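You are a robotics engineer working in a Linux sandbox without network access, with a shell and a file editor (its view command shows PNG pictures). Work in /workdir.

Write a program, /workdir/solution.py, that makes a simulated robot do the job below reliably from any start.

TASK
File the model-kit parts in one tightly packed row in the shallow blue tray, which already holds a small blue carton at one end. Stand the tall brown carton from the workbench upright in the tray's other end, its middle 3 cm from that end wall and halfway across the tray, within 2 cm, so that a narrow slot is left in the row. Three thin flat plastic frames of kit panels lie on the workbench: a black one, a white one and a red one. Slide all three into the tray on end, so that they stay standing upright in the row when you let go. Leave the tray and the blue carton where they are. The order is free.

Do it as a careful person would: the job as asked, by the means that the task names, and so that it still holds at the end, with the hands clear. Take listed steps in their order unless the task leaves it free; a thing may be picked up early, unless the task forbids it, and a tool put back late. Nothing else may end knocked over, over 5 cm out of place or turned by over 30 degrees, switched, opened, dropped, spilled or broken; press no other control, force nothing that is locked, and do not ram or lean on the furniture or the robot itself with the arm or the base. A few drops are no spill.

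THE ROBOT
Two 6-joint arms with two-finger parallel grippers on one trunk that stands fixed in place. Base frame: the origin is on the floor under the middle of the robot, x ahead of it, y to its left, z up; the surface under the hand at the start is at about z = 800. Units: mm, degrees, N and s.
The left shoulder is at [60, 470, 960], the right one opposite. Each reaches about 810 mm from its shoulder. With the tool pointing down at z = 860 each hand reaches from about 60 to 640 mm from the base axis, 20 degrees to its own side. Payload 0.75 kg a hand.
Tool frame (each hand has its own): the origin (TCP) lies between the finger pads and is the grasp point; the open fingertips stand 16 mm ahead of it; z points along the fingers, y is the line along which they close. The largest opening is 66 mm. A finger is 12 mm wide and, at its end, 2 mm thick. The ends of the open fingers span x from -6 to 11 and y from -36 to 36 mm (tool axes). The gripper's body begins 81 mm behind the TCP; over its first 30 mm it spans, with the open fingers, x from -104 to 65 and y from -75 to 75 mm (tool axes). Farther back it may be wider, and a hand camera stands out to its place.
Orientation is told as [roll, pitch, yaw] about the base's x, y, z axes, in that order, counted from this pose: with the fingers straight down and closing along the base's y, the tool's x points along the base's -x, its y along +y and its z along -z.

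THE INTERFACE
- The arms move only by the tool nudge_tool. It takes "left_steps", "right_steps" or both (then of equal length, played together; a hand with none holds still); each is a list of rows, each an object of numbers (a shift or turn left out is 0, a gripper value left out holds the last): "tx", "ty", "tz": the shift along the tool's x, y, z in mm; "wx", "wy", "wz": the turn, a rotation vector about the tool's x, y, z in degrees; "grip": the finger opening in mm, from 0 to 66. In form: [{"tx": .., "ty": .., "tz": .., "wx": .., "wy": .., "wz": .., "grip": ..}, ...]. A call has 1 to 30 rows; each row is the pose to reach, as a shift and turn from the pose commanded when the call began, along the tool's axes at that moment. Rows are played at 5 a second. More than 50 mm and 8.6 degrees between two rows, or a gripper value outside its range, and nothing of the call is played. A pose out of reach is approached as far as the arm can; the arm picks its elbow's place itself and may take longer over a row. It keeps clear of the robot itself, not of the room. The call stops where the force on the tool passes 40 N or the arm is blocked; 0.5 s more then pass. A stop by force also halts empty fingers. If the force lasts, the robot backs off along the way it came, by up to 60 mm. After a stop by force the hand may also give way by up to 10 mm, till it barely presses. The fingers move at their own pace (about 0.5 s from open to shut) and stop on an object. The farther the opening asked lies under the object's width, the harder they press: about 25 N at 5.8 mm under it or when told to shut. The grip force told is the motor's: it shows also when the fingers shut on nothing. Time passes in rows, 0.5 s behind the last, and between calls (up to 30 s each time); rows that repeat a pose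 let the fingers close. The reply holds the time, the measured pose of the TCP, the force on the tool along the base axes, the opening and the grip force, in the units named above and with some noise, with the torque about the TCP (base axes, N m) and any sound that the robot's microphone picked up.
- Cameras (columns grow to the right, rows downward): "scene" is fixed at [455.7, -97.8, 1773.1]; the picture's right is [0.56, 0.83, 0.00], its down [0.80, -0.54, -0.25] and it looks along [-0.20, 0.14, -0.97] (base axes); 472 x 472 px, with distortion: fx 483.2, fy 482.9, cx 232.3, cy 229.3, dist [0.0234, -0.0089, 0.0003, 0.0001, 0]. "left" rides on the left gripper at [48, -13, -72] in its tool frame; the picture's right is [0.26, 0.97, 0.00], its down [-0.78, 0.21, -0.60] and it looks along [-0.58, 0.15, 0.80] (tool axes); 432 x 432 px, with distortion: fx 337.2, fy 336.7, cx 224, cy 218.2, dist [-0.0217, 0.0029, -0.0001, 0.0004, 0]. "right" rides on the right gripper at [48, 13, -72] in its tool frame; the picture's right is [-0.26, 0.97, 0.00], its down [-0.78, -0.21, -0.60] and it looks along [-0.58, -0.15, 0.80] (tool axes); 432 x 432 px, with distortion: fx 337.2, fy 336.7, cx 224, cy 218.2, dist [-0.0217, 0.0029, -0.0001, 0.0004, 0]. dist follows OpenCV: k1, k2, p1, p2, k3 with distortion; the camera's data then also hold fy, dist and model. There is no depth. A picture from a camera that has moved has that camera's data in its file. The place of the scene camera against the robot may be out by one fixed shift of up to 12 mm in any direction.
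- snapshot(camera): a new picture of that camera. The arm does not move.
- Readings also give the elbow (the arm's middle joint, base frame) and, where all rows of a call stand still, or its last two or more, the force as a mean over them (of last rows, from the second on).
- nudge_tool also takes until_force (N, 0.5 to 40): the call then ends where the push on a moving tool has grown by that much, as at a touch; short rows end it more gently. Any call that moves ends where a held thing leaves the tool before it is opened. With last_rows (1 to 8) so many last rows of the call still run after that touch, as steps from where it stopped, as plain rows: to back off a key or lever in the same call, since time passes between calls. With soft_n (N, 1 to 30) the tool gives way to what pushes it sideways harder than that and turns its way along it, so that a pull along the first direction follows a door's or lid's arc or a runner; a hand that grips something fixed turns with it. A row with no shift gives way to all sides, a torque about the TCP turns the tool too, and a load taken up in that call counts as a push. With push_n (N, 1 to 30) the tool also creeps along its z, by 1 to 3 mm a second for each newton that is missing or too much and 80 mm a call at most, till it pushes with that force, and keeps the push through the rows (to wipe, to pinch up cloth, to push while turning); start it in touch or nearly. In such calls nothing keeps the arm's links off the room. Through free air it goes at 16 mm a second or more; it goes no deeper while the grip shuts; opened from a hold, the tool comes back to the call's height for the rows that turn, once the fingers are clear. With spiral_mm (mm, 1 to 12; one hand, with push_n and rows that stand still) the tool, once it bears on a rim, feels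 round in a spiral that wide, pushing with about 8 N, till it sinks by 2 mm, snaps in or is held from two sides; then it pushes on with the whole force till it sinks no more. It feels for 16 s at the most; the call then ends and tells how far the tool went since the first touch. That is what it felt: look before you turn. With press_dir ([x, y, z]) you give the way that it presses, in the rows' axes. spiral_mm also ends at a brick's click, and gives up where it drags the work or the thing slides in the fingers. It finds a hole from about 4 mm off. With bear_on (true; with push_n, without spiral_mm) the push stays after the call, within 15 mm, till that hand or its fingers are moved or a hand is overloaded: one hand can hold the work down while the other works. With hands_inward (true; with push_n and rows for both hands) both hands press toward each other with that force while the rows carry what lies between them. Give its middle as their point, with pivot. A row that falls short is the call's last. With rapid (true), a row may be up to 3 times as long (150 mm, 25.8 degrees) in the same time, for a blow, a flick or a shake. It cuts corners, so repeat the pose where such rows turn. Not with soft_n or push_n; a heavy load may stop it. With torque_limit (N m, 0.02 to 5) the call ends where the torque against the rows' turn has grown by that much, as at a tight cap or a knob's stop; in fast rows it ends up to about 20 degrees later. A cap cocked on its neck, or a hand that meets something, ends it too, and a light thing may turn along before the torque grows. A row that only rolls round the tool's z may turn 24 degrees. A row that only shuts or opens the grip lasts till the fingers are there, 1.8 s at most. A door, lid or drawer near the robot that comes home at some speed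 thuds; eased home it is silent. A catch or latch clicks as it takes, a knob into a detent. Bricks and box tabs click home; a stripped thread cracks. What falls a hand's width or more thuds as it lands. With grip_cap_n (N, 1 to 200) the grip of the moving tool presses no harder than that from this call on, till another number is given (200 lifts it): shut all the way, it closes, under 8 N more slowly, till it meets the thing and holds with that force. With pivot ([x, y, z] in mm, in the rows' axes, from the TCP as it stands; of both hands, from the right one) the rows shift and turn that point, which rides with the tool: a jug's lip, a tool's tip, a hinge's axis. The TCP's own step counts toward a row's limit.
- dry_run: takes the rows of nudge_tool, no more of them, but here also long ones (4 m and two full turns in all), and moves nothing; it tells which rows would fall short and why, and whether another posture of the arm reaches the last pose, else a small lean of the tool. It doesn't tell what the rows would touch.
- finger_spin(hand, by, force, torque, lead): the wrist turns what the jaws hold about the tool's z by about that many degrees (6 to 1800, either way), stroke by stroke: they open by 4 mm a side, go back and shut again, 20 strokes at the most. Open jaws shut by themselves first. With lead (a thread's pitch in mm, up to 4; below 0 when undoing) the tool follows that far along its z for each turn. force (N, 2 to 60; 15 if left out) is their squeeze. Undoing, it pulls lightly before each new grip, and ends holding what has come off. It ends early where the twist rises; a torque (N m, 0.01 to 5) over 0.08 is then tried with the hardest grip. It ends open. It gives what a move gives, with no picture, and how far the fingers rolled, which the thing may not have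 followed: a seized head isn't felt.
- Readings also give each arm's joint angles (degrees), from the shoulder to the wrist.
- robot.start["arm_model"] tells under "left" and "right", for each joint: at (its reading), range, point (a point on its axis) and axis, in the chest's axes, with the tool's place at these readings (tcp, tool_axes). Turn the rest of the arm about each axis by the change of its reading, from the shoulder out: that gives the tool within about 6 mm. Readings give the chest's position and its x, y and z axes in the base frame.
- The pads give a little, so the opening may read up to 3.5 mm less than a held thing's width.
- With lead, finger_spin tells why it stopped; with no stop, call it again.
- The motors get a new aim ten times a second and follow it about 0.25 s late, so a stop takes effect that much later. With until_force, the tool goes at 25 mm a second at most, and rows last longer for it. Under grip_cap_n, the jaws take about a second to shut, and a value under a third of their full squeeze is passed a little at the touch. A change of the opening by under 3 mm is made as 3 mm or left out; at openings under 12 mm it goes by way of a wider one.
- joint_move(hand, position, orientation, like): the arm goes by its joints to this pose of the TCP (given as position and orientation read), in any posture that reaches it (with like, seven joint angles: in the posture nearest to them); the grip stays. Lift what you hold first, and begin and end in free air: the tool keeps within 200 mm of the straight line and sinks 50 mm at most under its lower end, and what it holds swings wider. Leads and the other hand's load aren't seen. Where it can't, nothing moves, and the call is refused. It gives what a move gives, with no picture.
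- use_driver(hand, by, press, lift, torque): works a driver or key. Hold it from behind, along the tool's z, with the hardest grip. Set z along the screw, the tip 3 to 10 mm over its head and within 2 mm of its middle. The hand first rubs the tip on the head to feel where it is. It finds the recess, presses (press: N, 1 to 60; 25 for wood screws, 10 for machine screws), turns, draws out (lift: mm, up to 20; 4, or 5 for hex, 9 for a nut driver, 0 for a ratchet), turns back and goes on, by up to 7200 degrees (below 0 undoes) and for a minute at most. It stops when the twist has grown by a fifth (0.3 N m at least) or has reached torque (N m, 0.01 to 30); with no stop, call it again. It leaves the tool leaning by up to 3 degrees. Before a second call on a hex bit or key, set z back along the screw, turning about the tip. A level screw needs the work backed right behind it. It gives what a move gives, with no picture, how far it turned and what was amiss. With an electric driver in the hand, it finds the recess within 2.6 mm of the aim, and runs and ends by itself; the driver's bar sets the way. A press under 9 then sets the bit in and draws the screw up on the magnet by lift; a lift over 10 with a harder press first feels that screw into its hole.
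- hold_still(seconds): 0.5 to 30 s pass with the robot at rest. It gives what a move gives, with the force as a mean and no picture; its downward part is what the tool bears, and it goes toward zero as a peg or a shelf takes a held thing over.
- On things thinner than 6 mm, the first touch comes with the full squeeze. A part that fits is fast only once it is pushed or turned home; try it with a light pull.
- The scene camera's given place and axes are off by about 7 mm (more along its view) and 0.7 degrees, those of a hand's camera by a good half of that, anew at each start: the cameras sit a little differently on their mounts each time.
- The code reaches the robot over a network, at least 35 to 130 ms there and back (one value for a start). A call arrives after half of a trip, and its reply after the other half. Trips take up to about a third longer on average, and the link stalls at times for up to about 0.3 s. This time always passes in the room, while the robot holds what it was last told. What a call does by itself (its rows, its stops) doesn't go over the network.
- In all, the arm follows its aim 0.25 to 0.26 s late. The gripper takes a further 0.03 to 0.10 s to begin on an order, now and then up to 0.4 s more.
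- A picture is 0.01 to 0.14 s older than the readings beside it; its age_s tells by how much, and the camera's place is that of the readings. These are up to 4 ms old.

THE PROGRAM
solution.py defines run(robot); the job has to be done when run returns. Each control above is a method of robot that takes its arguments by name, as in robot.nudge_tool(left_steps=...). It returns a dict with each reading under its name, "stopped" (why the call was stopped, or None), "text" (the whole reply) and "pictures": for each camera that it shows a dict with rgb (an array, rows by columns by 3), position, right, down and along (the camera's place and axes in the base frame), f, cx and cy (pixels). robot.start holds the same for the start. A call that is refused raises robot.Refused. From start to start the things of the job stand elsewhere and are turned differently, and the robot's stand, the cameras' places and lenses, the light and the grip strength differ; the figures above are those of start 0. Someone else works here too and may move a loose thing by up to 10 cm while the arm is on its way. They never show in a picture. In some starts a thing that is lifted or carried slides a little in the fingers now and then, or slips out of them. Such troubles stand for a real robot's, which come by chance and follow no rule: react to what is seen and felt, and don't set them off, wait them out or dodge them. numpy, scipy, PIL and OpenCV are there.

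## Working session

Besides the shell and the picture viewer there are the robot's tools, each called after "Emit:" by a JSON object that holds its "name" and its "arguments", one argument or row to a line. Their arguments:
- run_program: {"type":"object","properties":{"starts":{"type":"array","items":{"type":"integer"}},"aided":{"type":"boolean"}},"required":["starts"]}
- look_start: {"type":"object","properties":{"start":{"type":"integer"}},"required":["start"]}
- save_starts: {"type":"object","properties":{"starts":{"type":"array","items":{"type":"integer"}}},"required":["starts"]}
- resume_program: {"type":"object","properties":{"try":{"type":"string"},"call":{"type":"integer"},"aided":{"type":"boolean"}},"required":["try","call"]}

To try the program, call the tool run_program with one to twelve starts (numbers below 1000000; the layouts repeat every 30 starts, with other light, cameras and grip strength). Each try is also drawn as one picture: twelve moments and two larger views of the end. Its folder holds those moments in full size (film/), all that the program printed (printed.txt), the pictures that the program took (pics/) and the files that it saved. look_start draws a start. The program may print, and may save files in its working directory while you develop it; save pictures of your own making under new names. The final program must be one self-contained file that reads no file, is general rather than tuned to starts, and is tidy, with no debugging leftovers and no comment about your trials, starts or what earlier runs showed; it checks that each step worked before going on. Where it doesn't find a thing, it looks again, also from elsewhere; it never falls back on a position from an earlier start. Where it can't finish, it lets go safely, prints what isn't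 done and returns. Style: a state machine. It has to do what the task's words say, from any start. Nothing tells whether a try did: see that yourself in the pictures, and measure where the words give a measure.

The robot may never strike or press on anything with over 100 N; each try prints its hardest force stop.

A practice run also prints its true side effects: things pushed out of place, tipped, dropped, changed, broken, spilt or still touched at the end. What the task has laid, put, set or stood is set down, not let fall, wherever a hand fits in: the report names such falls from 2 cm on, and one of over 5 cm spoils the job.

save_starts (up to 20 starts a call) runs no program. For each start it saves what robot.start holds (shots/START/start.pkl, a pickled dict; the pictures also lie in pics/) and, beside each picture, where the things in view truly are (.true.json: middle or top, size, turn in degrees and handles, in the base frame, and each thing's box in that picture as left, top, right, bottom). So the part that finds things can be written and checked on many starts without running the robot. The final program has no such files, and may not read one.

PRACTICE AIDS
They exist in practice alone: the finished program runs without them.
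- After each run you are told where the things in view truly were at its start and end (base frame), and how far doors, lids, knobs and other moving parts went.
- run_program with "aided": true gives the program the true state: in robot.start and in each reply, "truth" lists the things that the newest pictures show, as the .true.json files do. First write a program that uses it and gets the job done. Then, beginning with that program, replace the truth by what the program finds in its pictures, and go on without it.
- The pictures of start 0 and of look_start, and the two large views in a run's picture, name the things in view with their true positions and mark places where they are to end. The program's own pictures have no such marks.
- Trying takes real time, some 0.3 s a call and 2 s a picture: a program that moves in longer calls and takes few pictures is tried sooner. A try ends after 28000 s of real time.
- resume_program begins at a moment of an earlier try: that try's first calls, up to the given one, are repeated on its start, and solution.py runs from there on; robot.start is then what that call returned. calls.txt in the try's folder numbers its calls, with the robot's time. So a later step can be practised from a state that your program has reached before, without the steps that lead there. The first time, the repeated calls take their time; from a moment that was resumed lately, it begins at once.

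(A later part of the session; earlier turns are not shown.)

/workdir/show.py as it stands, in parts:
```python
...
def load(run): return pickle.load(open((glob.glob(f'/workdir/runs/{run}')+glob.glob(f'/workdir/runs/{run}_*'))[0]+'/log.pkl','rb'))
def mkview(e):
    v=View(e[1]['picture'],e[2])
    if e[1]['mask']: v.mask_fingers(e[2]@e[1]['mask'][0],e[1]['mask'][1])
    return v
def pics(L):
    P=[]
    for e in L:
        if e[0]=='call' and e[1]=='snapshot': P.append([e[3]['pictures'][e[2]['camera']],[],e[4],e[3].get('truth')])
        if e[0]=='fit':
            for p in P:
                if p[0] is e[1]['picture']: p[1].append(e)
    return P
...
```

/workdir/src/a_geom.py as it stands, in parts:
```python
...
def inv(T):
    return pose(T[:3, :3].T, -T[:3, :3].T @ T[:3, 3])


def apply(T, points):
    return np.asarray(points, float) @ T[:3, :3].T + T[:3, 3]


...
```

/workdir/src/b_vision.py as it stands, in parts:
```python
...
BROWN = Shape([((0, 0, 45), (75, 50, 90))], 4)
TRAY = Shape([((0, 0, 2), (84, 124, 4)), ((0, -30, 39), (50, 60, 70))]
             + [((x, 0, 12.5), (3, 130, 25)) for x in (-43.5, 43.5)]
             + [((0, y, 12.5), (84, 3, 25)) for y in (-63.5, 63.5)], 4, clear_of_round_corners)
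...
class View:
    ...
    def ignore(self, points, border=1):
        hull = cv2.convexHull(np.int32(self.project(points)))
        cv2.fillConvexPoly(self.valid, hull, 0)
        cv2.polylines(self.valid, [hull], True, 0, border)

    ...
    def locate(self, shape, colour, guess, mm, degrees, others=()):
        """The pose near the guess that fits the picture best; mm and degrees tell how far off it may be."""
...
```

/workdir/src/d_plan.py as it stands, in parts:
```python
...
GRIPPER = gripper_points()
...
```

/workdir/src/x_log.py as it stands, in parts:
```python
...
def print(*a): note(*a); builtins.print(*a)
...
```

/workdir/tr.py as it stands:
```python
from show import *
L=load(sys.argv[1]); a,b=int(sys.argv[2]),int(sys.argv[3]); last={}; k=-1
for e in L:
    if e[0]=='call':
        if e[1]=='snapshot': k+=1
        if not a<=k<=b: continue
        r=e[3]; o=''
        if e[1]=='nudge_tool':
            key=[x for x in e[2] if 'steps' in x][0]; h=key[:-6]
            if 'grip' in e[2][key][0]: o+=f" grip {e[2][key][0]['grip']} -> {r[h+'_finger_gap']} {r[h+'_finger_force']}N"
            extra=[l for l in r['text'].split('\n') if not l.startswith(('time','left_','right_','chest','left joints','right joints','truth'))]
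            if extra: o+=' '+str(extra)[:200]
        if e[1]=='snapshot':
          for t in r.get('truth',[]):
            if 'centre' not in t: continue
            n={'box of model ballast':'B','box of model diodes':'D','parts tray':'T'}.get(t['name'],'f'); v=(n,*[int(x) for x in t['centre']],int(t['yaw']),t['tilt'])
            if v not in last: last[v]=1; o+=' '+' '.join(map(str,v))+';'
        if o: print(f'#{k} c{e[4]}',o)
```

```bash
cd /workdir && cat src/c_arm.py src/d_plan.py src/x_log.py
```

```text
# ---------------------------------------------------------------- arms

OPEN = 66.0
ROWS_PER_CALL = 18
TIP_CORNERS = np.array([(6.72, 0, 16), (-2.97, 0, 16)])
FLANGE_TO_TOOL = rot((0, -90, 0)) @ FINGERS_DOWN
# Spread of an arm's errors: six joint offsets, the turn of its camera, and the shift of the surveyed bench.
ERROR_SPREAD = np.array([2, 1.5, 2, 4, 3, 3, 0.4, 0.4, 0.4, 7, 7, 1])


class Trouble(Exception):
    """A step did not work."""


def tilted(tilt):
    """Fingers down and closing along y, then leaned so that they point towards +x."""
    return turn(y=-tilt) @ pose(FINGERS_DOWN)


def about(axis, angle):
    c, s = np.cos(np.radians(angle)), np.sin(np.radians(angle))
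    i, j = (axis + 1) % 3, (axis + 2) % 3
    out = np.eye(3)
    out[i, i], out[i, j], out[j, i], out[j, j] = c, -s, s, c
    return out


class Arm:
    """One arm: kinematics, friction-compensated moves, and its hand camera."""

    def __init__(self, robot, hand):
        self.robot, self.hand = robot, hand
        model = robot.start["arm_model"][hand]
        points = np.array(model["point"])
        self.sign = round(model["axis"][0][2])
        self.shoulder = points[1] + robot.start["chest position"]
        self.upper, self.fore = norm(points[3] - points[1]), norm(points[5] - points[3])
        self.hand_length = norm(model["tcp"] - points[5])
        upper = (points[3] - points[1]) @ about(2, self.sign * model["at"][0])
        self.crook = np.degrees(np.arctan2(upper[0], upper[2])) - model["at"][1]
        self.limits = np.delete(model["range"], 2, 0)
        self.rest = np.array([self.sign * np.sign(self.shoulder[1]) * 20, -18, 100, 0, 90, 0])
        self.lean, self.offset = np.eye(3), np.zeros(3)
        self.slack, self.errors = np.zeros(6), np.zeros(len(ERROR_SPREAD))
        self.read(robot.start)
        self.sightings = [(self.joints, self.reading, (6, 6, 4, 3, 3, 3))]
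        self.mount, self.mount_quality = fit_camera_mount(robot.start["pictures"][hand], self.reading, self.gap)

    def read(self, reply):
        self.gap = reply[self.hand + "_finger_gap"]
        self.force = np.array(reply[self.hand + "_force"])
        angles = Rotation.from_euler("xyz", reply[self.hand + "_orientation"], degrees=True)
        self.reading = pose(angles.as_matrix() @ FINGERS_DOWN, reply[self.hand + "_position"])
        told = np.delete(reply[self.hand + "_joint angles"], 2)
        finer = self.joints_for(self.reading, told[4])
        self.joints = finer if finer is not None and np.abs(finer - told).max() < 2 else told

    @property
    def tool(self):
        return self.tool_at(self.joints)

    def tool_at(self, q):
        """The tool's true pose: as the known errors make it, corrected by what the hand camera last showed."""
        T = self.expected(q, self.errors)
        return pose(self.lean @ T[:3, :3], T[:3, 3] + self.offset)

    def expected(self, q, errors):
        return shift(*errors[9:]) @ self.pose_at(q + errors[:6]) @ turn(*errors[6:9])

    def correct(self, tool=None):
        """Take the tool to be at this pose; with none, drop the correction."""
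        T = self.expected(self.joints, self.errors)
        miss = difference(T, T if tool is None else tool)
        self.lean, self.offset = rot(miss[3:]), miss[:3]

    def calibrate(self, spread):
        """Fit the arm's errors to the corrected pose and to all those before it."""
        tool = self.tool
        self.sightings.append((self.joints, tool, spread))

        def misses(errors):
            return np.hstack([errors / ERROR_SPREAD,
                              *(difference(self.expected(q, errors), T) / spread for q, T, spread in self.sightings)])
        self.errors = least_squares(misses, self.errors, loss="soft_l1", f_scale=1.5, max_nfev=12).x
        self.correct(tool)

    def shift_sightings(self, by):
        self.sightings[1:] = [(q, shift(*by) @ T, spread) for q, T, spread in self.sightings[1:]]
        self.errors[9:] += by

    def pose_at(self, q):
        waist = about(2, self.sign * q[0])
        upper, fore = waist @ about(1, q[1] + self.crook - 90), waist @ about(1, q[1] + q[2] - 90)
        flange = fore @ about(0, self.sign * q[3]) @ about(1, q[4]) @ about(0, self.sign * q[5])
        reach = upper[:, 0] * self.upper + fore[:, 0] * self.fore + flange[:, 0] * self.hand_length
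        return pose(flange @ FLANGE_TO_TOOL, self.shoulder + reach)

    def joints_for(self, T, wrist=1):
        """Elbow-up joint angles for a pose, the wrist bent to the given side; None if out of reach."""
        x, y, z = T[:3, 3] - T[:3, 2] * self.hand_length - self.shoulder
        cosine = (x * x + y * y + z * z - self.upper ** 2 - self.fore ** 2) / (2 * self.upper * self.fore)
        if abs(cosine) > 1:
            return None
        bend = np.arccos(cosine)
        rise = np.arctan2(z, np.hypot(x, y)) + np.arctan2(self.fore * np.sin(bend), self.upper + self.fore * cosine)
        heading, rise, bend = np.degrees([np.arctan2(y, x), rise, bend])
        rest = (about(2, heading) @ about(1, bend - rise)).T @ T[:3, :3] @ FLANGE_TO_TOOL.T
        side = 1 if wrist >= 0 else -1
        roll, pitch, spin = np.degrees([np.arctan2(side * rest[1, 0], -side * rest[2, 0]),
                                        side * np.arccos(np.clip(rest[0, 0], -1, 1)),
                                        np.arctan2(side * rest[0, 1], side * rest[0, 2])])
        q = np.array([self.sign * heading, 90 - self.crook - rise, bend + self.crook,
                      self.sign * roll, pitch, self.sign * spin])
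        return q if np.all((q > self.limits[:, 0]) & (q < self.limits[:, 1])) else None

    def solve(self, T):
        q = self.joints_for(pose(self.lean.T @ T[:3, :3] @ rot(-self.errors[6:9]),
                                 T[:3, 3] - self.offset - self.errors[9:]))
        if q is None:
            raise Trouble(f"the {self.hand} arm cannot reach {np.round(T[:3, 3])}")
        return q - self.errors[:6]

    def ease(self, T):
        """How easily the arm takes a pose: 0 is only just, 1 is with room to spare."""
        q = self.joints_for(T)
        if q is None:
            return -1.0
        spare = (self.upper + self.fore) * (1 - np.cos(np.radians(q[2] - self.crook) / 2))
        return min(1.0, (spare - 15) / 30, (64 - q[1]) / 8, (150 - q[2]) / 10, (150 - abs(q[3])) / 20,
                   (q[4] - 14) / 15, (118 - q[4]) / 8, (160 - abs(q[5])) / 15)

    def friction_band(self, q):
        """How far each joint's aim has to lie below and above its angle before the joint moves."""
        lever = (self.upper * np.sin(np.radians(q[1] + self.crook)) + self.fore * np.sin(np.radians(q[1] + q[2])))
        return (np.array([-0.13, -0.0053 * max(lever, 150), -0.75, -0.2, -0.23, -0.12]),
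                np.array([0.13, -0.2, 0.05, 0.22, 0.22, 0.18]))

    def send(self, aims):
        """Command a list of joint aims; the first is the present command."""
        poses = [self.pose_at(aims[0])]
        for aim in map(self.pose_at, aims[1:]):
            parts = int(np.divide(apart(poses[-1], aim), (48, 8.4)).max()) + 1
            poses += [blend(poses[-1], aim, (part + 1) / parts) for part in range(parts)]
        rows = [dict(zip(("tx", "ty", "tz", "wx", "wy", "wz"), map(float, (*change[:3, 3], *rotvec(change)))))
                for change in inv(poses[0]) @ poses[1:]]
        reply = self.robot.nudge_tool(**{self.hand + "_steps": rows})
        self.read(reply)
        if reply["stopped"] or "out of reach" in reply["text"]:
            self.slack = np.clip(0, *self.friction_band(self.joints))
            raise Trouble((reply["stopped"] or f"the {self.hand} arm fell short").split(";")[0])
        self.slack = aims[-1] - self.joints

    def aims_for(self, path):
        """The aims that lead each joint along a path by its friction, and how far each joint runs one way at the end."""
        aims, run = [self.joints + self.slack], np.zeros(6)
        for before, q in zip([self.joints, *path], path):
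            run = np.where(run * (q - before) >= 0, run, 0) + q - before
            lead, wanted = aims[-1] - before, np.choose(run > 0, self.friction_band(q))
            aims.append(q + np.where(np.abs(run) < 0.08, lead, wanted))
        return aims, run

    def ran_freely(self, run):
        """Joints that have run freely are at the edges of their friction bands."""
        edge = np.choose(run > 0, self.friction_band(self.joints))
        self.slack += (edge - self.slack) * np.interp(np.abs(run), (0.08, 0.3, 3), (0, 0.5, 1))

    def relax(self):
        """Take the push off the joints."""
        self.send([self.joints + self.slack, self.joints + np.mean(self.friction_band(self.joints), 0)])

    def in_rows(self, path, mm, degrees):
        """Thin a dense joint path to rows of at most that length, eased in and out."""
        path = [self.joints, *path]
        poses = [self.pose_at(q) for q in path]
        steps = np.array([apart(a, b) for a, b in zip(poses, poses[1:])]) / (mm, degrees)
        swings = np.abs(np.diff(path, axis=0)).max(1) / (1.6 * degrees)
        clock = np.r_[0, np.cumsum(np.maximum(steps.max(1), swings) + 1e-6)]
        share = np.linspace(0, 1, int(1.3 * clock[-1]) + 2)[1:]
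        ticks = clock[-1] * (share - 0.3 * np.sin(2 * np.pi * share) / (2 * np.pi))
        return np.array([np.interp(ticks, clock, column) for column in np.transpose(path)]).T

    def follow(self, path, mm=30.0, degrees=6.0):
        aims, run = self.aims_for(self.in_rows(path, mm, degrees))
        for first in range(0, len(aims) - 1, ROWS_PER_CALL):
            self.send(aims[first:first + ROWS_PER_CALL + 1])
        if (self.tool - self.tool_at(path[-1]))[2, 3] < 3 or np.abs(run).max() > 10:
            self.ran_freely(run)

    def straight(self, *poses):
        path = [self.solve(blend(a, b, share)) for a, b in zip((self.tool, *poses), poses)
                for share in np.linspace(0, 1, 21)[1:]]
        if np.abs(np.diff([self.joints, *path], axis=0)).max() > 60:
            raise Trouble(f"the {self.hand} wrist would flip over")
        return path

    def line(self, *poses, mm=8.0):
        """Move the tool straight through the poses, without stopping."""
        self.follow(self.straight(*poses), mm)

    def settle(self, T, part=np.eye(4), within=(0.8, 0.8, 2.0)):
        """Bring a part that rides on the tool to a pose, and trim until the reading agrees along that pose's axes."""
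        for _ in range(4):
            self.line(T @ inv(part))
            miss = inv(T) @ self.tool @ part
            if np.all(np.abs(miss[:3, 3]) < within) and norm(rotvec(miss)) < 0.7:
                break

    def lower(self, T):
        """Lower the tool to a pose in steps too short to press hard. False if something holds it up."""
        top = self.tool[2, 3]
        path = self.in_rows(self.straight(T, shift(z=-9) @ T), 2, 2)
        aims, run = self.aims_for(path)
        done, usual_lag = 0, 4.0
        while self.tool[2, 3] > T[2, 3] + 1:
            rows = 1 if self.tool[2, 3] < T[2, 3] + 3 else 2
            self.send(aims[done:done + rows + 1])
            done = min(done + rows, len(path))
            lag = (self.tool - self.tool_at(path[done - 1]))[2, 3]
            if lag > usual_lag + 4:
                return False
            if self.tool[2, 3] < top - 2:
                usual_lag = min(usual_lag, max(lag, 0) + 0.5)
        self.ran_freely(run)
        return True

    def sink(self, depth):
        return self.lower(shift(z=-depth) @ self.tool)

    def touch_down(self, most):
        if self.sink(most):
            raise Trouble(f"the {self.hand} hand felt nothing under it")
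        self.relax()

    def grip(self, opening, newtons=200):
        rows = [{"grip": float(opening)}] * 2
        self.read(self.robot.nudge_tool(**{self.hand + "_steps": rows}, grip_cap_n=newtons))

    def look(self):
        self.read(self.robot.hold_still(seconds=0.5))
        picture = self.robot.snapshot(camera=self.hand)["pictures"][self.hand]
        if self.mount_quality < 0.9 and self.gap > OPEN - 1:
            mount, quality = fit_camera_mount(picture, self.reading, self.gap)
            if quality > self.mount_quality:
                self.mount, self.mount_quality = mount, quality
        view = View(picture, self.tool @ self.mount)
        view.mask_fingers(self.tool, self.gap)
        return view


# ---------------------------------------------------------------- planning

BENCH = 800.0
FRAMES = ("white", "red", "black")
THICKNESS = 2.6
SHAPES = {"tray": TRAY, "brown": BROWN, **dict.fromkeys(FRAMES, FRAME)}
SOLIDS = {**SHAPES, **dict.fromkeys(FRAMES, FRAME_SLAB)}
BENCH_TOP = Shape([((400, 0, BENCH - 50), (2000, 2000, 100))], 1000)
ROBOT_STAND = Shape([((0, 0, 785), (364, 1300, 100))], 1000)
TOOLS_BEHIND_TRAY = Shape([((330, 85, 70), (400, 110, 140)), ((400, 0, 70), (400, 2000, 140))], 1000)
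CARTON_PLACE = shift(0, 37, 4)
FOOT = shift(45) @ pose(np.array([[0.0, 0, -1], [1, 0, 0], [0, -1, 0]]))


def gripper_points():
    """Points on the open gripper and its cameras (tool frame)."""
    body = Shape([((0, 0, -95), (44, 150, 28)), ((-72, 0, -115), (80, 46, 68)),
                  ((54, 0, -80), (26, 50, 28)), ((0, 0, -160), (70, 80, 158))], 14)
    fingers = [(x, side * y, 16 - back) for back in (0, 2, 5, *range(10, 98, 7)) for side in (-1, 1)
               for x in np.linspace(-3 - 0.357 * back, 6.7 + 0.204 * back, 2 + back // 35)
               for y in (OPEN / 2, min(OPEN / 2 + 2.65 + 0.422 * back + 7 * (back > 42), 75))]
    return np.vstack([fingers, body.edges[:, 0], body.faces[:, 0]])


GRIPPER = gripper_points()


def pinch(tilt, x, z):
    """The tool in a thing's frame, with the fingertips at x and their lowest corner at z."""
    corners = apply(tilted(tilt), TIP_CORNERS)
    return shift(x - corners[:, 0].mean(), 0, z - corners[:, 2].min()) @ tilted(tilt)


def lying(x, y, yaw):
    return shift(x, y, BENCH + THICKNESS / 2) @ turn(z=yaw)


def both_ways(T):
    return T, T @ turn(z=180)


def solids(where, but=None):
    return [(SOLIDS[name], T) for name, T in where.items() if name != but]


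def obstacles(where, but=None):
    behind = [(TOOLS_BEHIND_TRAY, shift(*where["tray"][:3, 3]))] if "tray" in where else []
    return solids(where, but) + behind + [(ROBOT_STAND, np.eye(4))]


def clearance(points, bodies):
    return min(shape.distance(apply(inv(T), points)).min() for shape, T in bodies)


def rating(arm, tool, bodies, roomy=14.0):
    """From 0 for a pose that is only just reachable and free to 1 for one with room to spare."""
    ease = arm.ease(tool)
    return ease if ease <= 0 else min(ease, (clearance(apply(tool, GRIPPER), bodies) - 1) / roomy)


@dataclass
class Step:
    """One pick and place. `grasp` is the tool in the thing's frame, `then` the state that delivers the thing."""
    rating: float
    name: str
    arm: Arm
    source: np.ndarray
    grasp: np.ndarray
    then: State
    target: np.ndarray = None


def best(steps):
    return max((step for step in steps if step and step.rating > 0), key=lambda step: step.rating, default=None)


def carton_steps(arm, where):
    bodies = obstacles(where, "brown")
    for tilt, source, target in product(range(10, 75, 5), both_ways(where["brown"]),
                                        both_ways(where["tray"] @ CARTON_PLACE)):
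        grasp = pinch(tilt, 4, 73)
        worst = min(rating(arm, source @ grasp, bodies), arm.ease(target @ grasp))
        yield Step(worst * (1 - abs(tilt - 25) / 200), "brown", arm, source, grasp, State.STAND_CARTON, target)


def filing_steps(arm, where, name):
    """Slanted grasps near one end, from which the frame can be hung upright."""
    bodies = obstacles(where, name)
    for tilt, source in product((35, 30, 25, 20), both_ways(where[name])):
        grasp = pinch(tilt, -34, -THICKNESS / 2)
        yield Step(rating(arm, source @ grasp, bodies) * (1 - abs(tilt - 29) / 40),
                   name, arm, source, grasp, State.OFFER_FRAME)


def lifting_steps(arms, where, name):
    """Any grasps that lift a frame flat."""
    bodies = obstacles(where, name)
    for arm, tilt, x, source in product(arms, (-30, -15, 0, 15, 30), (-30, -10, 10), both_ways(where[name])):
        grasp = pinch(tilt, x, -THICKNESS / 2)
        yield Step(rating(arm, source @ grasp, bodies) * (1 - abs(tilt) / 200 - abs(x + 10) / 200),
                   name, arm, source, grasp, State.LAY_DOWN)


def relay_step(arms, filer, where, name, is_bare):
    """Move a frame to a bare spot from which the filing hand can take it."""
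    tray = where["tray"]
    now, later = obstacles(where, name), obstacles({**where, "brown": tray @ CARTON_PLACE}, name)
    lifts = sorted(lifting_steps(arms, where, name), key=lambda step: -step.rating)[:16]
    spots = [lying(tray[0, 3] + x, tray[1, 3] + y, yaw)
             for x, y, yaw in product(range(-145, 40, 15), range(-260, 261, 20), range(-120, 121, 15))]
    retake, chosen = pinch(30, -34, -THICKNESS / 2), None

    def nearness(spot):
        return 1 - apart(spot, where[name])[0] / 1200
    for spot in sorted(spots, key=nearness, reverse=True):
        needed = chosen.rating / nearness(spot) + 0.01 if chosen else 0
        outline = apply(spot, FRAME_SLAB.edges[:, 0])
        if min(lifts[0].rating, filer.ease(spot @ retake)) <= needed or not is_bare(outline):
            continue
        worth = min((clearance(outline, now) - 12) / 16, 1.6 * rating(filer, spot @ retake, later, 24) - 0.6)
        for lift in lifts:
            if min(worth, lift.rating) > needed:
                worst = min(worth, lift.rating, rating(lift.arm, spot @ lift.grasp, now, 24))
                chosen = best([chosen, replace(lift, rating=worst * nearness(spot), target=spot)])
                needed = max(needed, worst)
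    return chosen


def viewpoint(arm, name, where, nearest, like=None):
    """A tool pose from which the hand camera sees the whole thing; turned much like a given one, if any."""
    if like is None:
        x, y, _ = where[name][:3, 3] - arm.shoulder
        like = turn(z=np.degrees(np.arctan2(y, x))) @ tilted(0)
    shape, bodies = SOLIDS[name], obstacles(where)
    points, options = apply(where[name], shape.edges[:, 0]), []
    for lean, distance in product(range(-40, 41, 10), (nearest, nearest + 30)):
        attitude = pose(like @ turn(y=lean))
        sight = apply(attitude @ arm.mount, (0, -0.2 * distance, distance))
        tool = pose(attitude, apply(where[name], shape.centre) - sight)
        camera = tool @ arm.mount
        hidden = np.any([other.hides(apply(inv(T), camera[:3, 3]), apply(inv(T), points))
                         for other, T in solids(where, name)], 0).mean()
        options.append((rating(arm, tool, bodies, 45) - hidden - 0.5 * abs(camera[2, 2] + 0.75), tool))
    return max(options, key=lambda option: option[0])[1]


def route(arm, goal, bodies, points, margin=22.0):
    """The most direct joint path to the goal that keeps the points riding on the tool clear of the bodies."""
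    def room(q):
        return clearance(apply(arm.tool_at(q), points), bodies)
    share = np.linspace(0, 1, 31)
    direct = arm.joints + np.outer(share, goal - arm.joints)
    swing = 0.4 * np.abs(goal - arm.joints).max()
    needed = np.minimum(margin, np.minimum(room(arm.joints) + swing * share, room(goal) + swing * (1 - share)) - 1.5)
    bows = sorted(product((0, -6, 6, -14, 14), (0, -3, -6, -10, -16, -25), (0, -8, 8, -18, 18)), key=norm)
    for bow in bows:
        path = direct + np.outer(np.sin(np.pi * share), (*bow, 0, 0, 0))
        if (np.all((path > arm.limits[:, 0]) & (path < arm.limits[:, 1]))
                and all(room(q) >= least for q, least in zip(path, needed))):
            return path[1:]
    raise Trouble(f"the {arm.hand} arm has no free way")



# ---- development logging (not part of the final program)
import pickle, traceback, builtins
LOG = []
class Logged:
    def __init__(s, robot):
        s.robot = robot; s.start = robot.start; s.Refused = robot.Refused; s.n = 0
        LOG.append(('call', 'start', {}, robot.start, 0))
    def __getattr__(s, n):
        f = getattr(s.robot, n)
        def g(**k):
            r = f(**k); s.n += 1
            rr = dict(r)
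            if 'truth' in rr: rr['truth'] = [t for t in rr['truth'] if any(w in t['name'] for w in ('ballast', 'sprue', 'diodes', 'parts tray'))]
            LOG.append(('call', n, k, rr, s.n)); return r
        return g
JOB = []
_jinit = Job.__init__
def _jinit2(s, robot):
    JOB.append(s)
    if 'RESUME' not in globals(): return _jinit(s, robot)
    import zlib, base64
    d = pickle.loads(zlib.decompress(base64.b85decode(RESUME[1])))
    s.robot = robot; s.arms = [Arm.__new__(Arm) for _ in HANDS]
    for a, v in zip(s.arms, d.pop('arms')): a.__dict__.update(v, robot=robot)
    get = lambda h: h and s.arms[HANDS.index(h)]
    s.__dict__.update(d); s.filer, s.helper = get(d['filer']), get(d['helper'])
    if s.scene: s.scene = View(*s.scene)
    if s.step: s.step = Step(**{**s.step, 'arm': get(s.step['arm']), 'then': State[s.step['then']]})
    s.state = State[RESUME[0]]
Job.__init__ = _jinit2
def _dump(s):
    d = dict(s.__dict__); d.pop('robot'); d.pop('state'); d['troubles'] = Counter(); d['picks'] = Counter()
    d['arms'] = [{k: v for k, v in a.__dict__.items() if k != 'robot'} for a in s.arms]
    d.update(filer=s.filer and s.filer.hand, helper=s.helper and s.helper.hand, scene=None,
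             step=s.step and {**s.step.__dict__, 'arm': s.step.arm.hand, 'then': s.step.then.name})
    d = pickle.loads(pickle.dumps(d)); d['scene'] = s.scene and (s.scene.rec['picture'], s.scene.T)
    return d
def note(*a):
    if a and isinstance(a[0], str) and a[0] == 'STATE': LOG.append(('state', a[1], JOB[0].robot.n, _dump(JOB[0])))
    with np.printoptions(precision=1, suppress=True, linewidth=200):
        LOG.append(('note', ' '.join(('%.2f' % x) if isinstance(x, float) else str(x) for x in a)))
def six(T): return np.r_[T[:3, 3], rotvec(T)]
def _name(shape): return [k for k, v in globals().items() if v is shape][:1] or [[(m, 2 * h) for m, h in zip(shape.middle, shape.half)]]
_init, _locate, _mask = View.__init__, View.locate, View.mask_fingers
def _init2(s, picture, camera=None):
    _init(s, picture, camera); s.rec = dict(picture=picture, T=s.T, mask=None)
def _mask2(s, tool, gap):
    _mask(s, tool, gap); s.rec['mask'] = (inv(s.T) @ tool, gap)
def _locate2(s, shape, colour, guess, mm, degrees, others=(), **k):
    f = _locate(s, shape, colour, guess, mm, degrees, others, **k)
    LOG.append(('fit', s.rec, s.T, _name(shape)[0], colour, guess, mm, degrees, [(_name(a)[0], T) for a, T in others], f.T, f.edges, f.colour, f.spread))
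    return f
View.__init__, View.locate, View.mask_fingers = _init2, _locate2, _mask2
def print(*a): note(*a); builtins.print(*a)
_run = run
def run(robot):
    try: _run(Logged(robot))
    except Exception: print(traceback.format_exc()[-700:])
    finally: pickle.dump(LOG, open('log.pkl', 'wb'))
```

```bash
cd /workdir && python show.py 017_start24 | cut -c1-220 | head -120; cat show.py
```

```text
 | SURVEY
#0 c4 | white [370 115 0] 1.00 0.98 | red [376 294 2] 0.98 0.92 | black [296 -160 10] 1.00 0.83 | tray [391 3 0] 0.82 0.77 | brown [284 254 0] 0.71 0.80 | INSPECT
#1 c8 <blue 0.93 0.89> <blue 0.66 0.93> | [-1.5 -1.3 -4.9] [-13. 0.6 -0.3]
#2 c14 <blue 0.93 0.89> <blue 0.50 0.90> | [-0.7 -3.3 -1.9] [-8.2 6.6 -0.4] | [396.8 -4.3] | SURVEY
#3 c17 | white [375 107 0] 1.00 0.98 | red [381 286 2] 0.98 0.92 | black [301 -168 10] 1.00 0.83 | brown [289 245 0] 0.71 0.80 | PLAN | step brown left STAND_CARTON 1.00 25 [397 32 0] | APPROACH
#4 c21 <blue 0.83 0.91> | [-2.1 7.3 3.4]
#5 c24 <brown 0.94 1.00> | [-8. -2.3 2.3]
#6 c27 <brown 0.96 1.00> | [-2. -1.2 0.1] | miss [-3.7 -2.1 16.7 0.2 0. -0.1]
#7 c30 <brown 0.93 1.00> | [-1.9 -1.3 -0.3] | miss [-1. -0. 0.3 0.2 -0.1 -0.3] | GRASP | STAND_CARTON
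#8 c36 <blue 0.83 0.96> <brown 0.67 0.65> | carton [0.1 38.5 44.5 -2.2 -0.3 -0. ] [396.8 -4.4]
#9 c42 <blue 0.89 0.97> <brown 0.69 0.63> | carton [-0.2 30.4 37. -0.7 0.3 -0.2] [396.8 -4.3]
#10 c46 <blue 0.84 0.97> <brown 0.63 0.61> | carton [0.3 32.2 31.6 -0. 0.2 -0.3] [396.8 -4.4]
#11 c54 <blue 0.82 0.98> <brown 0.59 0.63> | carton [0.4 30.9 16.6 -0.4 -0.2 -0.7] [396.8 -4.4]
#12 c57 <blue 0.84 0.95> <brown 0.65 0.65> | carton [-0.2 35.2 1.1 -0.1 0.6 -0.1] [396.8 -0.9]
#13 c61 <blue 0.85 0.88> <brown 0.65 0.64> | carton [-0.4 35.3 1.6 -0.1 0.1 -0.2] [396.6 4.2]
#14 c65 <blue 0.85 0.86> <brown 0.66 0.68> | carton [0.5 35.6 3.8 -0.1 0.1 -0.3] [396.6 7.1] | RELEASE_CARTON
#15 c76 <blue 0.84 0.87> <brown 0.72 0.79> | carton [2.6 29.9 4.1 -3.6 -1.4 -1.3] [397.1 7.4] | RELEASE_CARTON: the brown carton does not stand against the tray's end wall | RECOVER | SURVEY
#16 c83 | white [375 107 0] 0.98 0.93 | red [381 286 2] 0.99 0.91 | black [301 -168 10] 1.00 0.82 | brown [395 45 0] 0.95 0.92 | PLAN | step brown left STAND_CARTON 0.07 10 [397 44 0] | APPROACH
#17 c87 <blue 0.93 0.81> | [-0.1 -2. -0.7]
#18 c91 <brown 0.93 1.00> | [-2.1 -0.3 -2.7]
#19 c94 <brown 0.97 1.00> | [-2.8 -1.7 -1.8] | miss [-1.9 -2.3 17.9 -0.1 -0.5 -1.1]
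#20 c97 <brown 0.91 1.00> | [-1.6 -1.9 -2.3] | miss [-0.1 0.1 -2.3 0.3 0.8 0.2] | GRASP | STAND_CARTON
#21 c103 <blue 0.91 0.80> <brown 0.75 0.63> | carton [1.7 42.3 48.2 0.6 -0.3 -0.5] [397.1 9.3]
#22 c107 <blue 0.91 0.80> <brown 0.59 0.65> | carton [-0.6 31.5 36. 0. 0.1 0.1] [397.2 9.2]
#23 c110 <blue 0.91 0.79> <brown 0.59 0.64> | carton [-0.2 31.6 32.6 -0.2 0.1 -0.1] [397.2 9.2]
#24 c117 <blue 0.91 0.79> <brown 0.54 0.62> | STAND_CARTON: the brown carton is not to be seen over the tray | RECOVER | LAY_DOWN | down [0.9 -0.4 2. -0.2 -0.4 -0.3] [0.4 -2.9 1.2] | SURVEY
#25 c132 | white [375 107 0] 0.98 0.92 | red [381 286 2] 0.99 0.91 | black [301 -168 10] 1.00 0.82 | brown [393 44 -1] 0.83 0.92 | PLAN | SEARCH | SEARCH: found nothing more that can be picked up | RECOVER | SURVEY
#26 c133 | white [375 107 0] 0.99 0.92 | red [381 286 2] 0.98 0.91 | black [301 -168 10] 1.00 0.81 | brown [393 44 -1] 0.82 0.92 | PLAN | SEARCH | SEARCH: found nothing more that can be picked up | RECOVER | Not done. Mi
from dev import *
def shp(n): return globals()[n] if isinstance(n,str) else Shape(n,4,clear_of_round_corners)
def load(run): return pickle.load(open((glob.glob(f'/workdir/runs/{run}')+glob.glob(f'/workdir/runs/{run}_*'))[0]+'/log.pkl','rb'))
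def mkview(e):
    v=View(e[1]['picture'],e[2])
    if e[1]['mask']: v.mask_fingers(e[2]@e[1]['mask'][0],e[1]['mask'][1])
    return v
def pics(L):
    P=[]
    for e in L:
        if e[0]=='call' and e[1]=='snapshot': P.append([e[3]['pictures'][e[2]['camera']],[],e[4],e[3].get('truth')])
        if e[0]=='fit':
            for p in P:
                if p[0] is e[1]['picture']: p[1].append(e)
    return P
def text(L,fits=True):
    k=-1; out=[]; cur=''; n=0; scene=False
    for e in L:
        if e[0]=='call' and e[1]=='snapshot':
            out.append(cur); k+=1; n=e[4]; cur=f'#{k} c{n}'; scene=e[2]['camera']=='scene'
        if e[0]=='call' and e[3].get('stopped'): cur+=f' STOP {e[4]} {e[3]["stopped"]}'
        if e[0]=='note': cur+=' | '+e[1]
        if e[0]=='fit' and fits and not scene: cur+=f' <{e[4]} {e[10]:.2f} {e[11]:.2f}>'
    import re
    return [re.sub(r'\s+',' ',o).replace('[ ','[').replace('STATE ','') for o in out+[cur]]
if __name__=='__main__':
    L=load(sys.argv[1])
    if len(sys.argv)==2: print('\n'.join(text(L)))
    elif sys.argv[2][0]=='t': print('\n'.join(eval('text(L)[1:]['+sys.argv[2][1:]+']')))
    else:
        P=pics(L); ims=[]; ids=eval('np.r_['+sys.argv[2]+']'); sc=float(sys.argv[3]) if len(sys.argv)>3 else 1
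        for i in ids[ids<len(P)]:
            p,fs,n,_=P[i]
            if fs:
                v=mkview(fs[-1]); last={(str(e[3]),e[4]):e for e in fs}; fs=list(last.values())
                im=draw(v,[(shp(e[3]),v.T@inv(e[2])@e[9]) for e in fs],sc,f'#{i} '+' '.join('%.2f'%e[10] for e in fs))
            else: im=draw(View(p),[],sc,f'#{i}')
            ims.append(cv2.resize(im,(int(432*sc),)*2))
        mont(ims,min(len(ims),int(4.4/sc)),'/workdir/m1.png')
```

```bash
cd /workdir && python tr.py 017_start24 10 17 | cut -c1-200; python show.py 017_start24 '11:16,24' 1.4
```

```text
#10 c46  B 400 30 881 0 3; f 307 -164 801 -80 0; f 380 111 801 90 0; f 385 289 801 93 0; D 400 -30 839 -90 0; T 400 0 812 -90 0;
#11 c54  B 400 31 866 0 3;
#12 c57  B 400 39 850 0 3; D 400 -27 839 -90 0; T 400 3 812 -90 0;
#13 c61  B 399 44 851 0 3; D 400 -21 839 -90 0; T 400 9 812 -90 0;
#14 c65  B 400 47 853 1 3; D 400 -18 839 -89 0; T 400 12 812 -89 0;
#14 c70  grip 60.0 -> 60.5 0.0N
#14 c72  grip 66.0 -> 65.9 0.2N
#15 c76  B 401 49 849 1 0; D 401 -18 839 -89 0;
#15 c78  grip 66.0 -> 65.9 0.1N
```

View /workdir/m1.png

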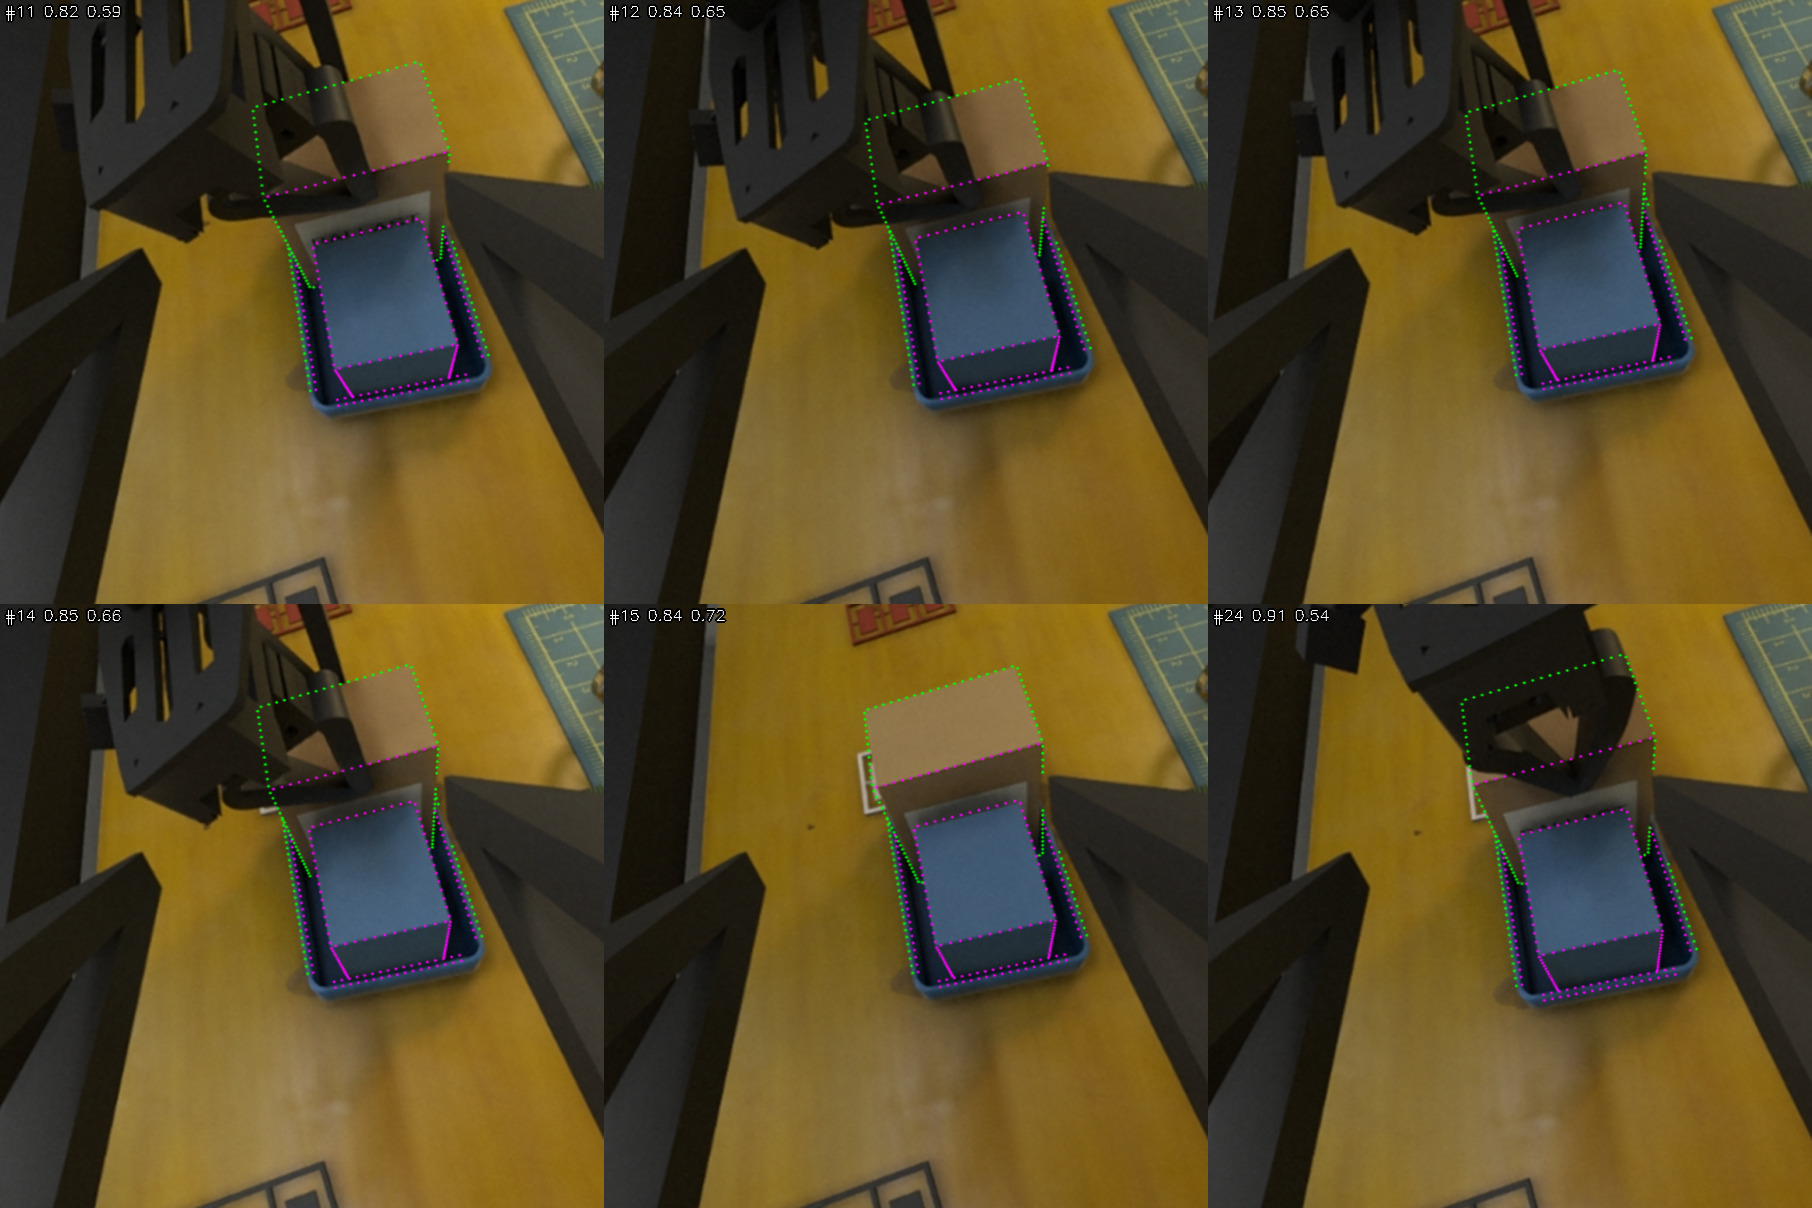

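```bash
cd /workdir && cat tr.py t_tilt.py summ.py; python - <<'E'
from show import *
L=load('017_start24')
P=pics(L)
import json
print([t for t in P[9][3] if 'ballast' in t['name']])
E
```

```text
from show import *
L=load(sys.argv[1]); a,b=int(sys.argv[2]),int(sys.argv[3]); last={}; k=-1
for e in L:
    if e[0]=='call':
        if e[1]=='snapshot': k+=1
        if not a<=k<=b: continue
        r=e[3]; o=''
        if e[1]=='nudge_tool':
            key=[x for x in e[2] if 'steps' in x][0]; h=key[:-6]
            if 'grip' in e[2][key][0]: o+=f" grip {e[2][key][0]['grip']} -> {r[h+'_finger_gap']} {r[h+'_finger_force']}N"
            extra=[l for l in r['text'].split('\n') if not l.startswith(('time','left_','right_','chest','left joints','right joints','truth'))]
            if extra: o+=' '+str(extra)[:200]
        if e[1]=='snapshot':
          for t in r.get('truth',[]):
            if 'centre' not in t: continue
            n={'box of model ballast':'B','box of model diodes':'D','parts tray':'T'}.get(t['name'],'f'); v=(n,*[int(x) for x in t['centre']],int(t['yaw']),t['tilt'])
            if v not in last: last[v]=1; o+=' '+' '.join(map(str,v))+';'
        if o: print(f'#{k} c{e[4]}',o)
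# last known truth (tilt) of things in each run
from show import *
import re
for d in sorted(glob.glob(f'/workdir/runs/{sys.argv[1]}_start*'),key=lambda d:int(re.search(r'start(\d+)',d)[1])):
    L=pickle.load(open(d+'/log.pkl','rb')); P=pics(L); t=P[-1][3]
    if not t: continue
    T=[x for x in t if 'parts tray' in x['name'] and 'centre' in x]; c=np.array(T[0]['centre']) if T else 0
    print(d.split('/')[-1],c,' '.join('%s%s/%s'%({'box of model ballast':'B','box of model diodes':'D'}.get(x['name'],'f'),(np.array(x['centre'])-c).astype(int).tolist(),x['tilt']) for x in t if 'centre' in x and 'tray' not in x['name']).replace(', ',','))
# summ.py RUNPREFIX : troubles, catches, time and final truth per start
from show import *
import re,os
for d in sorted(glob.glob(f'/workdir/runs/{sys.argv[1]}_start*'),key=lambda d:int(re.search(r'start(\d+)',d)[1])):
    if not os.path.exists(d+'/log.pkl'): continue
    L=pickle.load(open(d+'/log.pkl','rb')); k=-1; o=[]; t=0; steps=''
    for e in L:
        if e[0]=='call':
            k+=e[1]=='snapshot'; t=e[3].get('time',t); n=e[4]
        if e[0]=='note':
            if re.match(r'[A-Z_]+:|CATCH|Not done|The row',e[1]) or 'Error' in e[1]: o.append(f'#{k}c{n} '+e[1][-110:])
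            if e[1].startswith('step'): w=e[1].split(); steps+=f' {w[1][:2]}{w[2][0].upper()}{w[3][0].lower()}'
    print(d.split('/')[-1],f'{n} calls {k} pics {t:.0f}s |',steps,'\n    ','\n     '.join(o))
[{'name': 'box of model ballast', 'centre': [400.0, 29.0, 886.0], 'size': [75.0, 50.0, 90.0], 'yaw': 0.0, 'tilt': 2, 'foot_top_z': [840.0, 932.0]}]
```

```bash
cd /workdir && cat > t_cart.py <<'E'
from show import *
import re,os
for d in sorted(sum([glob.glob(f'/workdir/runs/{r}_start*') for r in sys.argv[1:]],[])):
    L=pickle.load(open(d+'/log.pkl','rb')); o=[]; k=-1; tr=None; T=None
    for e in L:
        if e[0]=='call' and e[1]=='snapshot': k+=1; tr=e[3].get('truth')
        if e[0]=='note' and e[1].startswith('carton') and tr:
            B=[t for t in tr if 'ballast' in t['name']][0]; T=[t for t in tr if 'tray' in t['name'] and 'centre' in t][0]
            v=[float(x) for x in re.findall(r'-?\d+\.\d*',e[1])]
            o.append('%.1f(%+.1f,%+.1f)|%d/%d'%(v[1],v[3] if abs(v[5])<90 else 99,v[4],B['centre'][1]-T['centre'][1],B['tilt']))
    print(d[-7:],'  '.join(o))
E
python t_cart.py 015 016 017
```

```text
_start2 42.0(+0.2,-0.1)|40/0  29.0(-1.4,+0.2)|29/0  33.8(+1.5,-0.1)|31/1  34.7(+2.0,+0.4)|32/2  37.3(-1.8,-0.1)|38/1  36.8(-0.6,+0.2)|37/0
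_start5 41.1(-0.7,-0.1)|40/0  31.0(-0.1,-0.1)|29/1  33.2(+0.3,-0.3)|30/1  32.5(+0.2,-0.3)|30/1  39.1(-0.1,-0.1)|37/1  36.8(-0.6,-0.2)|37/0
_start6 47.5(+0.2,-0.7)|45/1  30.7(-0.2,+0.5)|28/1  31.0(-0.3,+0.3)|29/1  31.3(-0.1,+0.5)|30/1  38.0(-0.4,-0.1)|37/1  37.0(-0.5,+0.1)|37/0
_start7 41.2(-0.8,-0.1)|40/1  30.8(-0.6,+0.7)|29/1  30.1(+0.1,+0.3)|29/1  28.1(-0.3,+0.1)|27/1  37.7(-0.1,+0.3)|37/1  36.9(-0.2,+0.2)|37/0
_start8 43.6(-1.3,+0.4)|43/1  31.3(-0.2,+0.1)|29/1  29.9(-0.3,-0.2)|28/1  29.2(-0.6,+0.0)|28/1  38.2(-0.6,-0.1)|38/1  36.9(-0.5,+0.1)|37/0
_start9 43.7(+0.6,-0.5)|43/0  32.5(+0.4,+0.2)|32/0  32.7(+0.1,-0.1)|32/0  31.4(-1.6,+0.1)|32/0  36.9(-0.3,+0.2)|37/1  36.8(-0.6,-0.1)|37/0
start10 41.9(-1.4,+0.0)|41/0  30.4(-0.0,-0.1)|29/1  31.3(+0.1,+0.2)|30/1  30.6(+0.1,+0.3)|29/1  38.0(-0.6,-0.1)|37/1  35.5(-0.6,+0.1)|36/0
start11 41.9(-1.5,-0.2)|42/1  30.2(-0.5,+0.2)|30/1  32.1(+0.2,-0.1)|31/1  34.0(+1.0,+0.0)|32/2  37.8(-0.2,+0.1)|37/1  36.2(-0.6,+0.2)|37/0
start12 42.1(-1.2,+0.1)|41/1  32.4(+0.3,+0.6)|30/1  32.0(+0.2,+0.2)|29/1  32.9(+0.4,-0.1)|30/1  38.3(-0.4,+0.6)|37/1  35.8(-0.7,-0.0)|36/0
start13 40.5(-1.9,-0.0)|41/1  31.8(+0.1,+0.1)|30/1  30.7(-0.2,-0.2)|30/1  29.8(-0.3,-0.2)|29/1  37.9(-0.3,+0.4)|37/1  36.9(-0.3,+0.2)|37/0
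start14 43.9(-0.1,+0.1)|43/0  32.2(+0.0,-0.3)|31/0  31.9(-0.9,+0.6)|31/0  32.1(-1.0,+0.8)|32/1  37.5(-0.2,+0.5)|36/1  36.5(-0.8,+0.2)|37/0
start15 44.1(+0.1,+0.1)|42/0  30.4(-1.2,+0.1)|29/1  30.4(-0.6,-0.5)|30/1  29.8(-0.4,-0.4)|29/1  38.5(-0.2,-0.0)|37/1  36.3(-0.7,-0.1)|36/0
start16 39.5(-0.1,+0.5)|37/1  32.3(-0.1,-0.1)|30/1  29.0(-1.6,-0.0)|28/1  28.3(-2.2,+0.2)|29/1  37.6(+0.0,+0.2)|36/1  36.2(-0.5,-0.0)|37/0
_start8 43.5(-0.2,+0.5)|42/1  30.4(-0.6,+0.3)|29/0  31.7(+0.0,+0.2)|30/1  31.2(-0.4,+0.1)|30/1  38.1(-0.7,-0.4)|37/1  35.4(-0.7,+0.0)|36/0
start17 40.5(+0.1,-0.1)|39/0  30.3(-1.6,+0.1)|31/1  31.3(-0.2,+0.4)|30/1  30.1(-0.4,+0.6)|29/1  37.2(-0.2,+0.1)|36/1  36.7(-0.6,+0.2)|37/0
start18 38.5(-1.5,+0.0)|40/0  34.8(+0.3,+0.2)|32/1  28.2(-0.6,-0.2)|28/1  29.5(-0.2,-0.8)|30/2  36.6(-0.4,+0.1)|37/1  35.7(-0.7,+0.0)|36/0
start19 43.8(-0.7,-1.1)|42/1  31.2(-0.4,-0.2)|29/0  31.4(+0.0,+0.5)|30/1  30.3(+0.0,+0.0)|29/1  37.9(-0.5,+0.0)|37/1  36.7(-0.6,+0.0)|37/0
start20 39.9(-0.8,-0.1)|38/0  30.2(-0.7,+0.7)|29/1  31.0(-0.1,-0.3)|29/1  33.6(+1.5,-0.3)|32/1  37.0(-1.8,-0.1)|37/1  36.6(-0.7,+0.2)|37/0
start21 44.5(-1.2,-0.7)|43/1  32.0(+0.2,+0.4)|29/1  31.4(+0.2,+0.2)|29/1  32.2(+1.8,+0.2)|30/1  38.0(-1.6,-0.1)|37/1  36.4(-0.5,+0.1)|36/0
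start22 44.0(-0.2,+0.8)|42/1  32.8(+0.0,-0.1)|30/1  31.6(-0.2,+0.3)|29/1  30.1(-0.8,+0.2)|29/0  38.7(-0.4,-0.1)|37/1  35.5(-0.7,-0.0)|37/0
start23 43.7(-1.2,-0.4)|43/1  32.1(-0.0,+0.3)|30/1  30.6(-0.4,-0.2)|30/1  28.8(-0.8,-0.6)|29/1  37.7(-0.3,+0.3)|37/1  36.9(-0.3,+0.2)|37/0
start24 38.5(-2.2,-0.3)|38/0  30.4(-0.7,+0.3)|29/2  32.2(-0.0,+0.2)|30/3  30.9(-0.4,-0.2)|31/3  35.2(-0.1,+0.6)|36/3  35.3(-0.1,+0.1)|35/3  35.6(-0.1,+0.1)|35/3  29.9(-3.6,-1.4)|37/0  42.3(+0.6,-0.3)|40/1  31.5(+0.0,+0.1)|29/0  31.6(-0.2,+0.1)|29/0
start25 45.7(-0.3,-0.1)|44/0  31.0(-0.7,-0.2)|30/0  31.0(-0.1,+0.3)|29/1  29.8(-0.2,+0.4)|29/1  37.6(-0.4,-0.3)|37/1  36.9(-0.5,-0.0)|37/0
```

```bash
cd /workdir && cat > t_cart2.py <<'E'
from show import *
import re,os
R={}
for d in sorted(sum([glob.glob(f'/workdir/runs/{r}_start*') for r in sys.argv[1:]],[])):
    L=pickle.load(open(d+'/log.pkl','rb')); o=[]; k=-1; tr=None; fits=[]; st=None
    for e in L:
        if e[0]=='state': st=e
        if e[0]=='call' and e[1]=='snapshot': k+=1; tr=e[3].get('truth'); fits=[]
        if e[0]=='fit': fits.append(e)
        if e[0]=='note' and e[1].startswith('carton') and tr:
            B=[t for t in tr if 'ballast' in t['name']][0]; T=[t for t in tr if 'tray' in t['name'] and 'centre' in t][0]
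            rel=np.subtract(B['centre'],T['centre'])+(0,0,12)
            held=st[1]=='STAND_CARTON'
            ft,fb=fits[:2]; tray=ft[9]; guess=fb[5]
            for var,(deg,mask) in dict(old=(2,0),tight=((0.15,1.5 if held else 0.15,2),0),masked=((0.15,1.5 if held else 0.15,2),1)).items():
                v=mkview(fb)
                if mask and held:
                    tool=guess@inv(st[3]['hold'])
                    for s in (-1,1): v.ignore(apply(tool,GRIPPER[(s*GRIPPER[:,1]>0)&(GRIPPER[:,2]>-82)]-(0,8*s,0)))
                f=v.locate(BROWN,'brown',guess,fb[6],deg,[(TRAY,tray)])
                c=apply(inv(tray)@f.T,(0,0,45))
                R.setdefault((var,held),[]).append([*(c-rel),f.edges,f.colour])
for k,v in R.items():
    v=np.array(v); print(k,len(v),'mean',v.mean(0).round(2),'sd',v.std(0).round(2),'min',v.min(0).round(2),'max',v.max(0).round(2))
E
OMP_NUM_THREADS=1 python t_cart2.py 015 016 017
```

```text
('old', True) 120 mean [ 0.1  1.5 -1.5  0.7  0.6] sd [0.3 0.8 0.9 0.1 0. ] min [-0.6 -0.8 -4.5  0.6  0.5] max [0.9 3.  0.2 0.8 0.7]
('tight', True) 120 mean [ 0.1  1.7 -1.4  0.7  0.6] sd [0.3 0.8 1.  0.1 0. ] min [-0.6 -0.8 -4.5  0.6  0.5] max [0.9 3.2 0.5 0.9 0.7]
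('masked', True) 120 mean [ 0.1  1.8 -1.1  0.9  0.6] sd [0.5 1.7 1.3 0.1 0.1] min [-3.2 -0.8 -4.3  0.8  0.4] max [ 0.9 18.   5.5  1.   0.7]
('old', False) 23 mean [ 0.1 -0.  -0.1  0.9  0.8] sd [0.5 1.  0.  0.1 0. ] min [-0.7 -4.3 -0.1  0.7  0.8] max [0.9 0.8 0.  1.  0.8]
('tight', False) 23 mean [ 0.   0.3 -0.1  0.9  0.8] sd [0.5 0.9 0.  0.1 0. ] min [-0.7 -3.4 -0.2  0.7  0.8] max [ 0.9  1.3 -0.   1.   0.8]
('masked', False) 23 mean [ 0.   0.3 -0.1  0.9  0.8] sd [0.5 0.9 0.  0.1 0. ] min [-0.7 -3.4 -0.2  0.7  0.8] max [ 0.9  1.3 -0.   1.   0.8]
```

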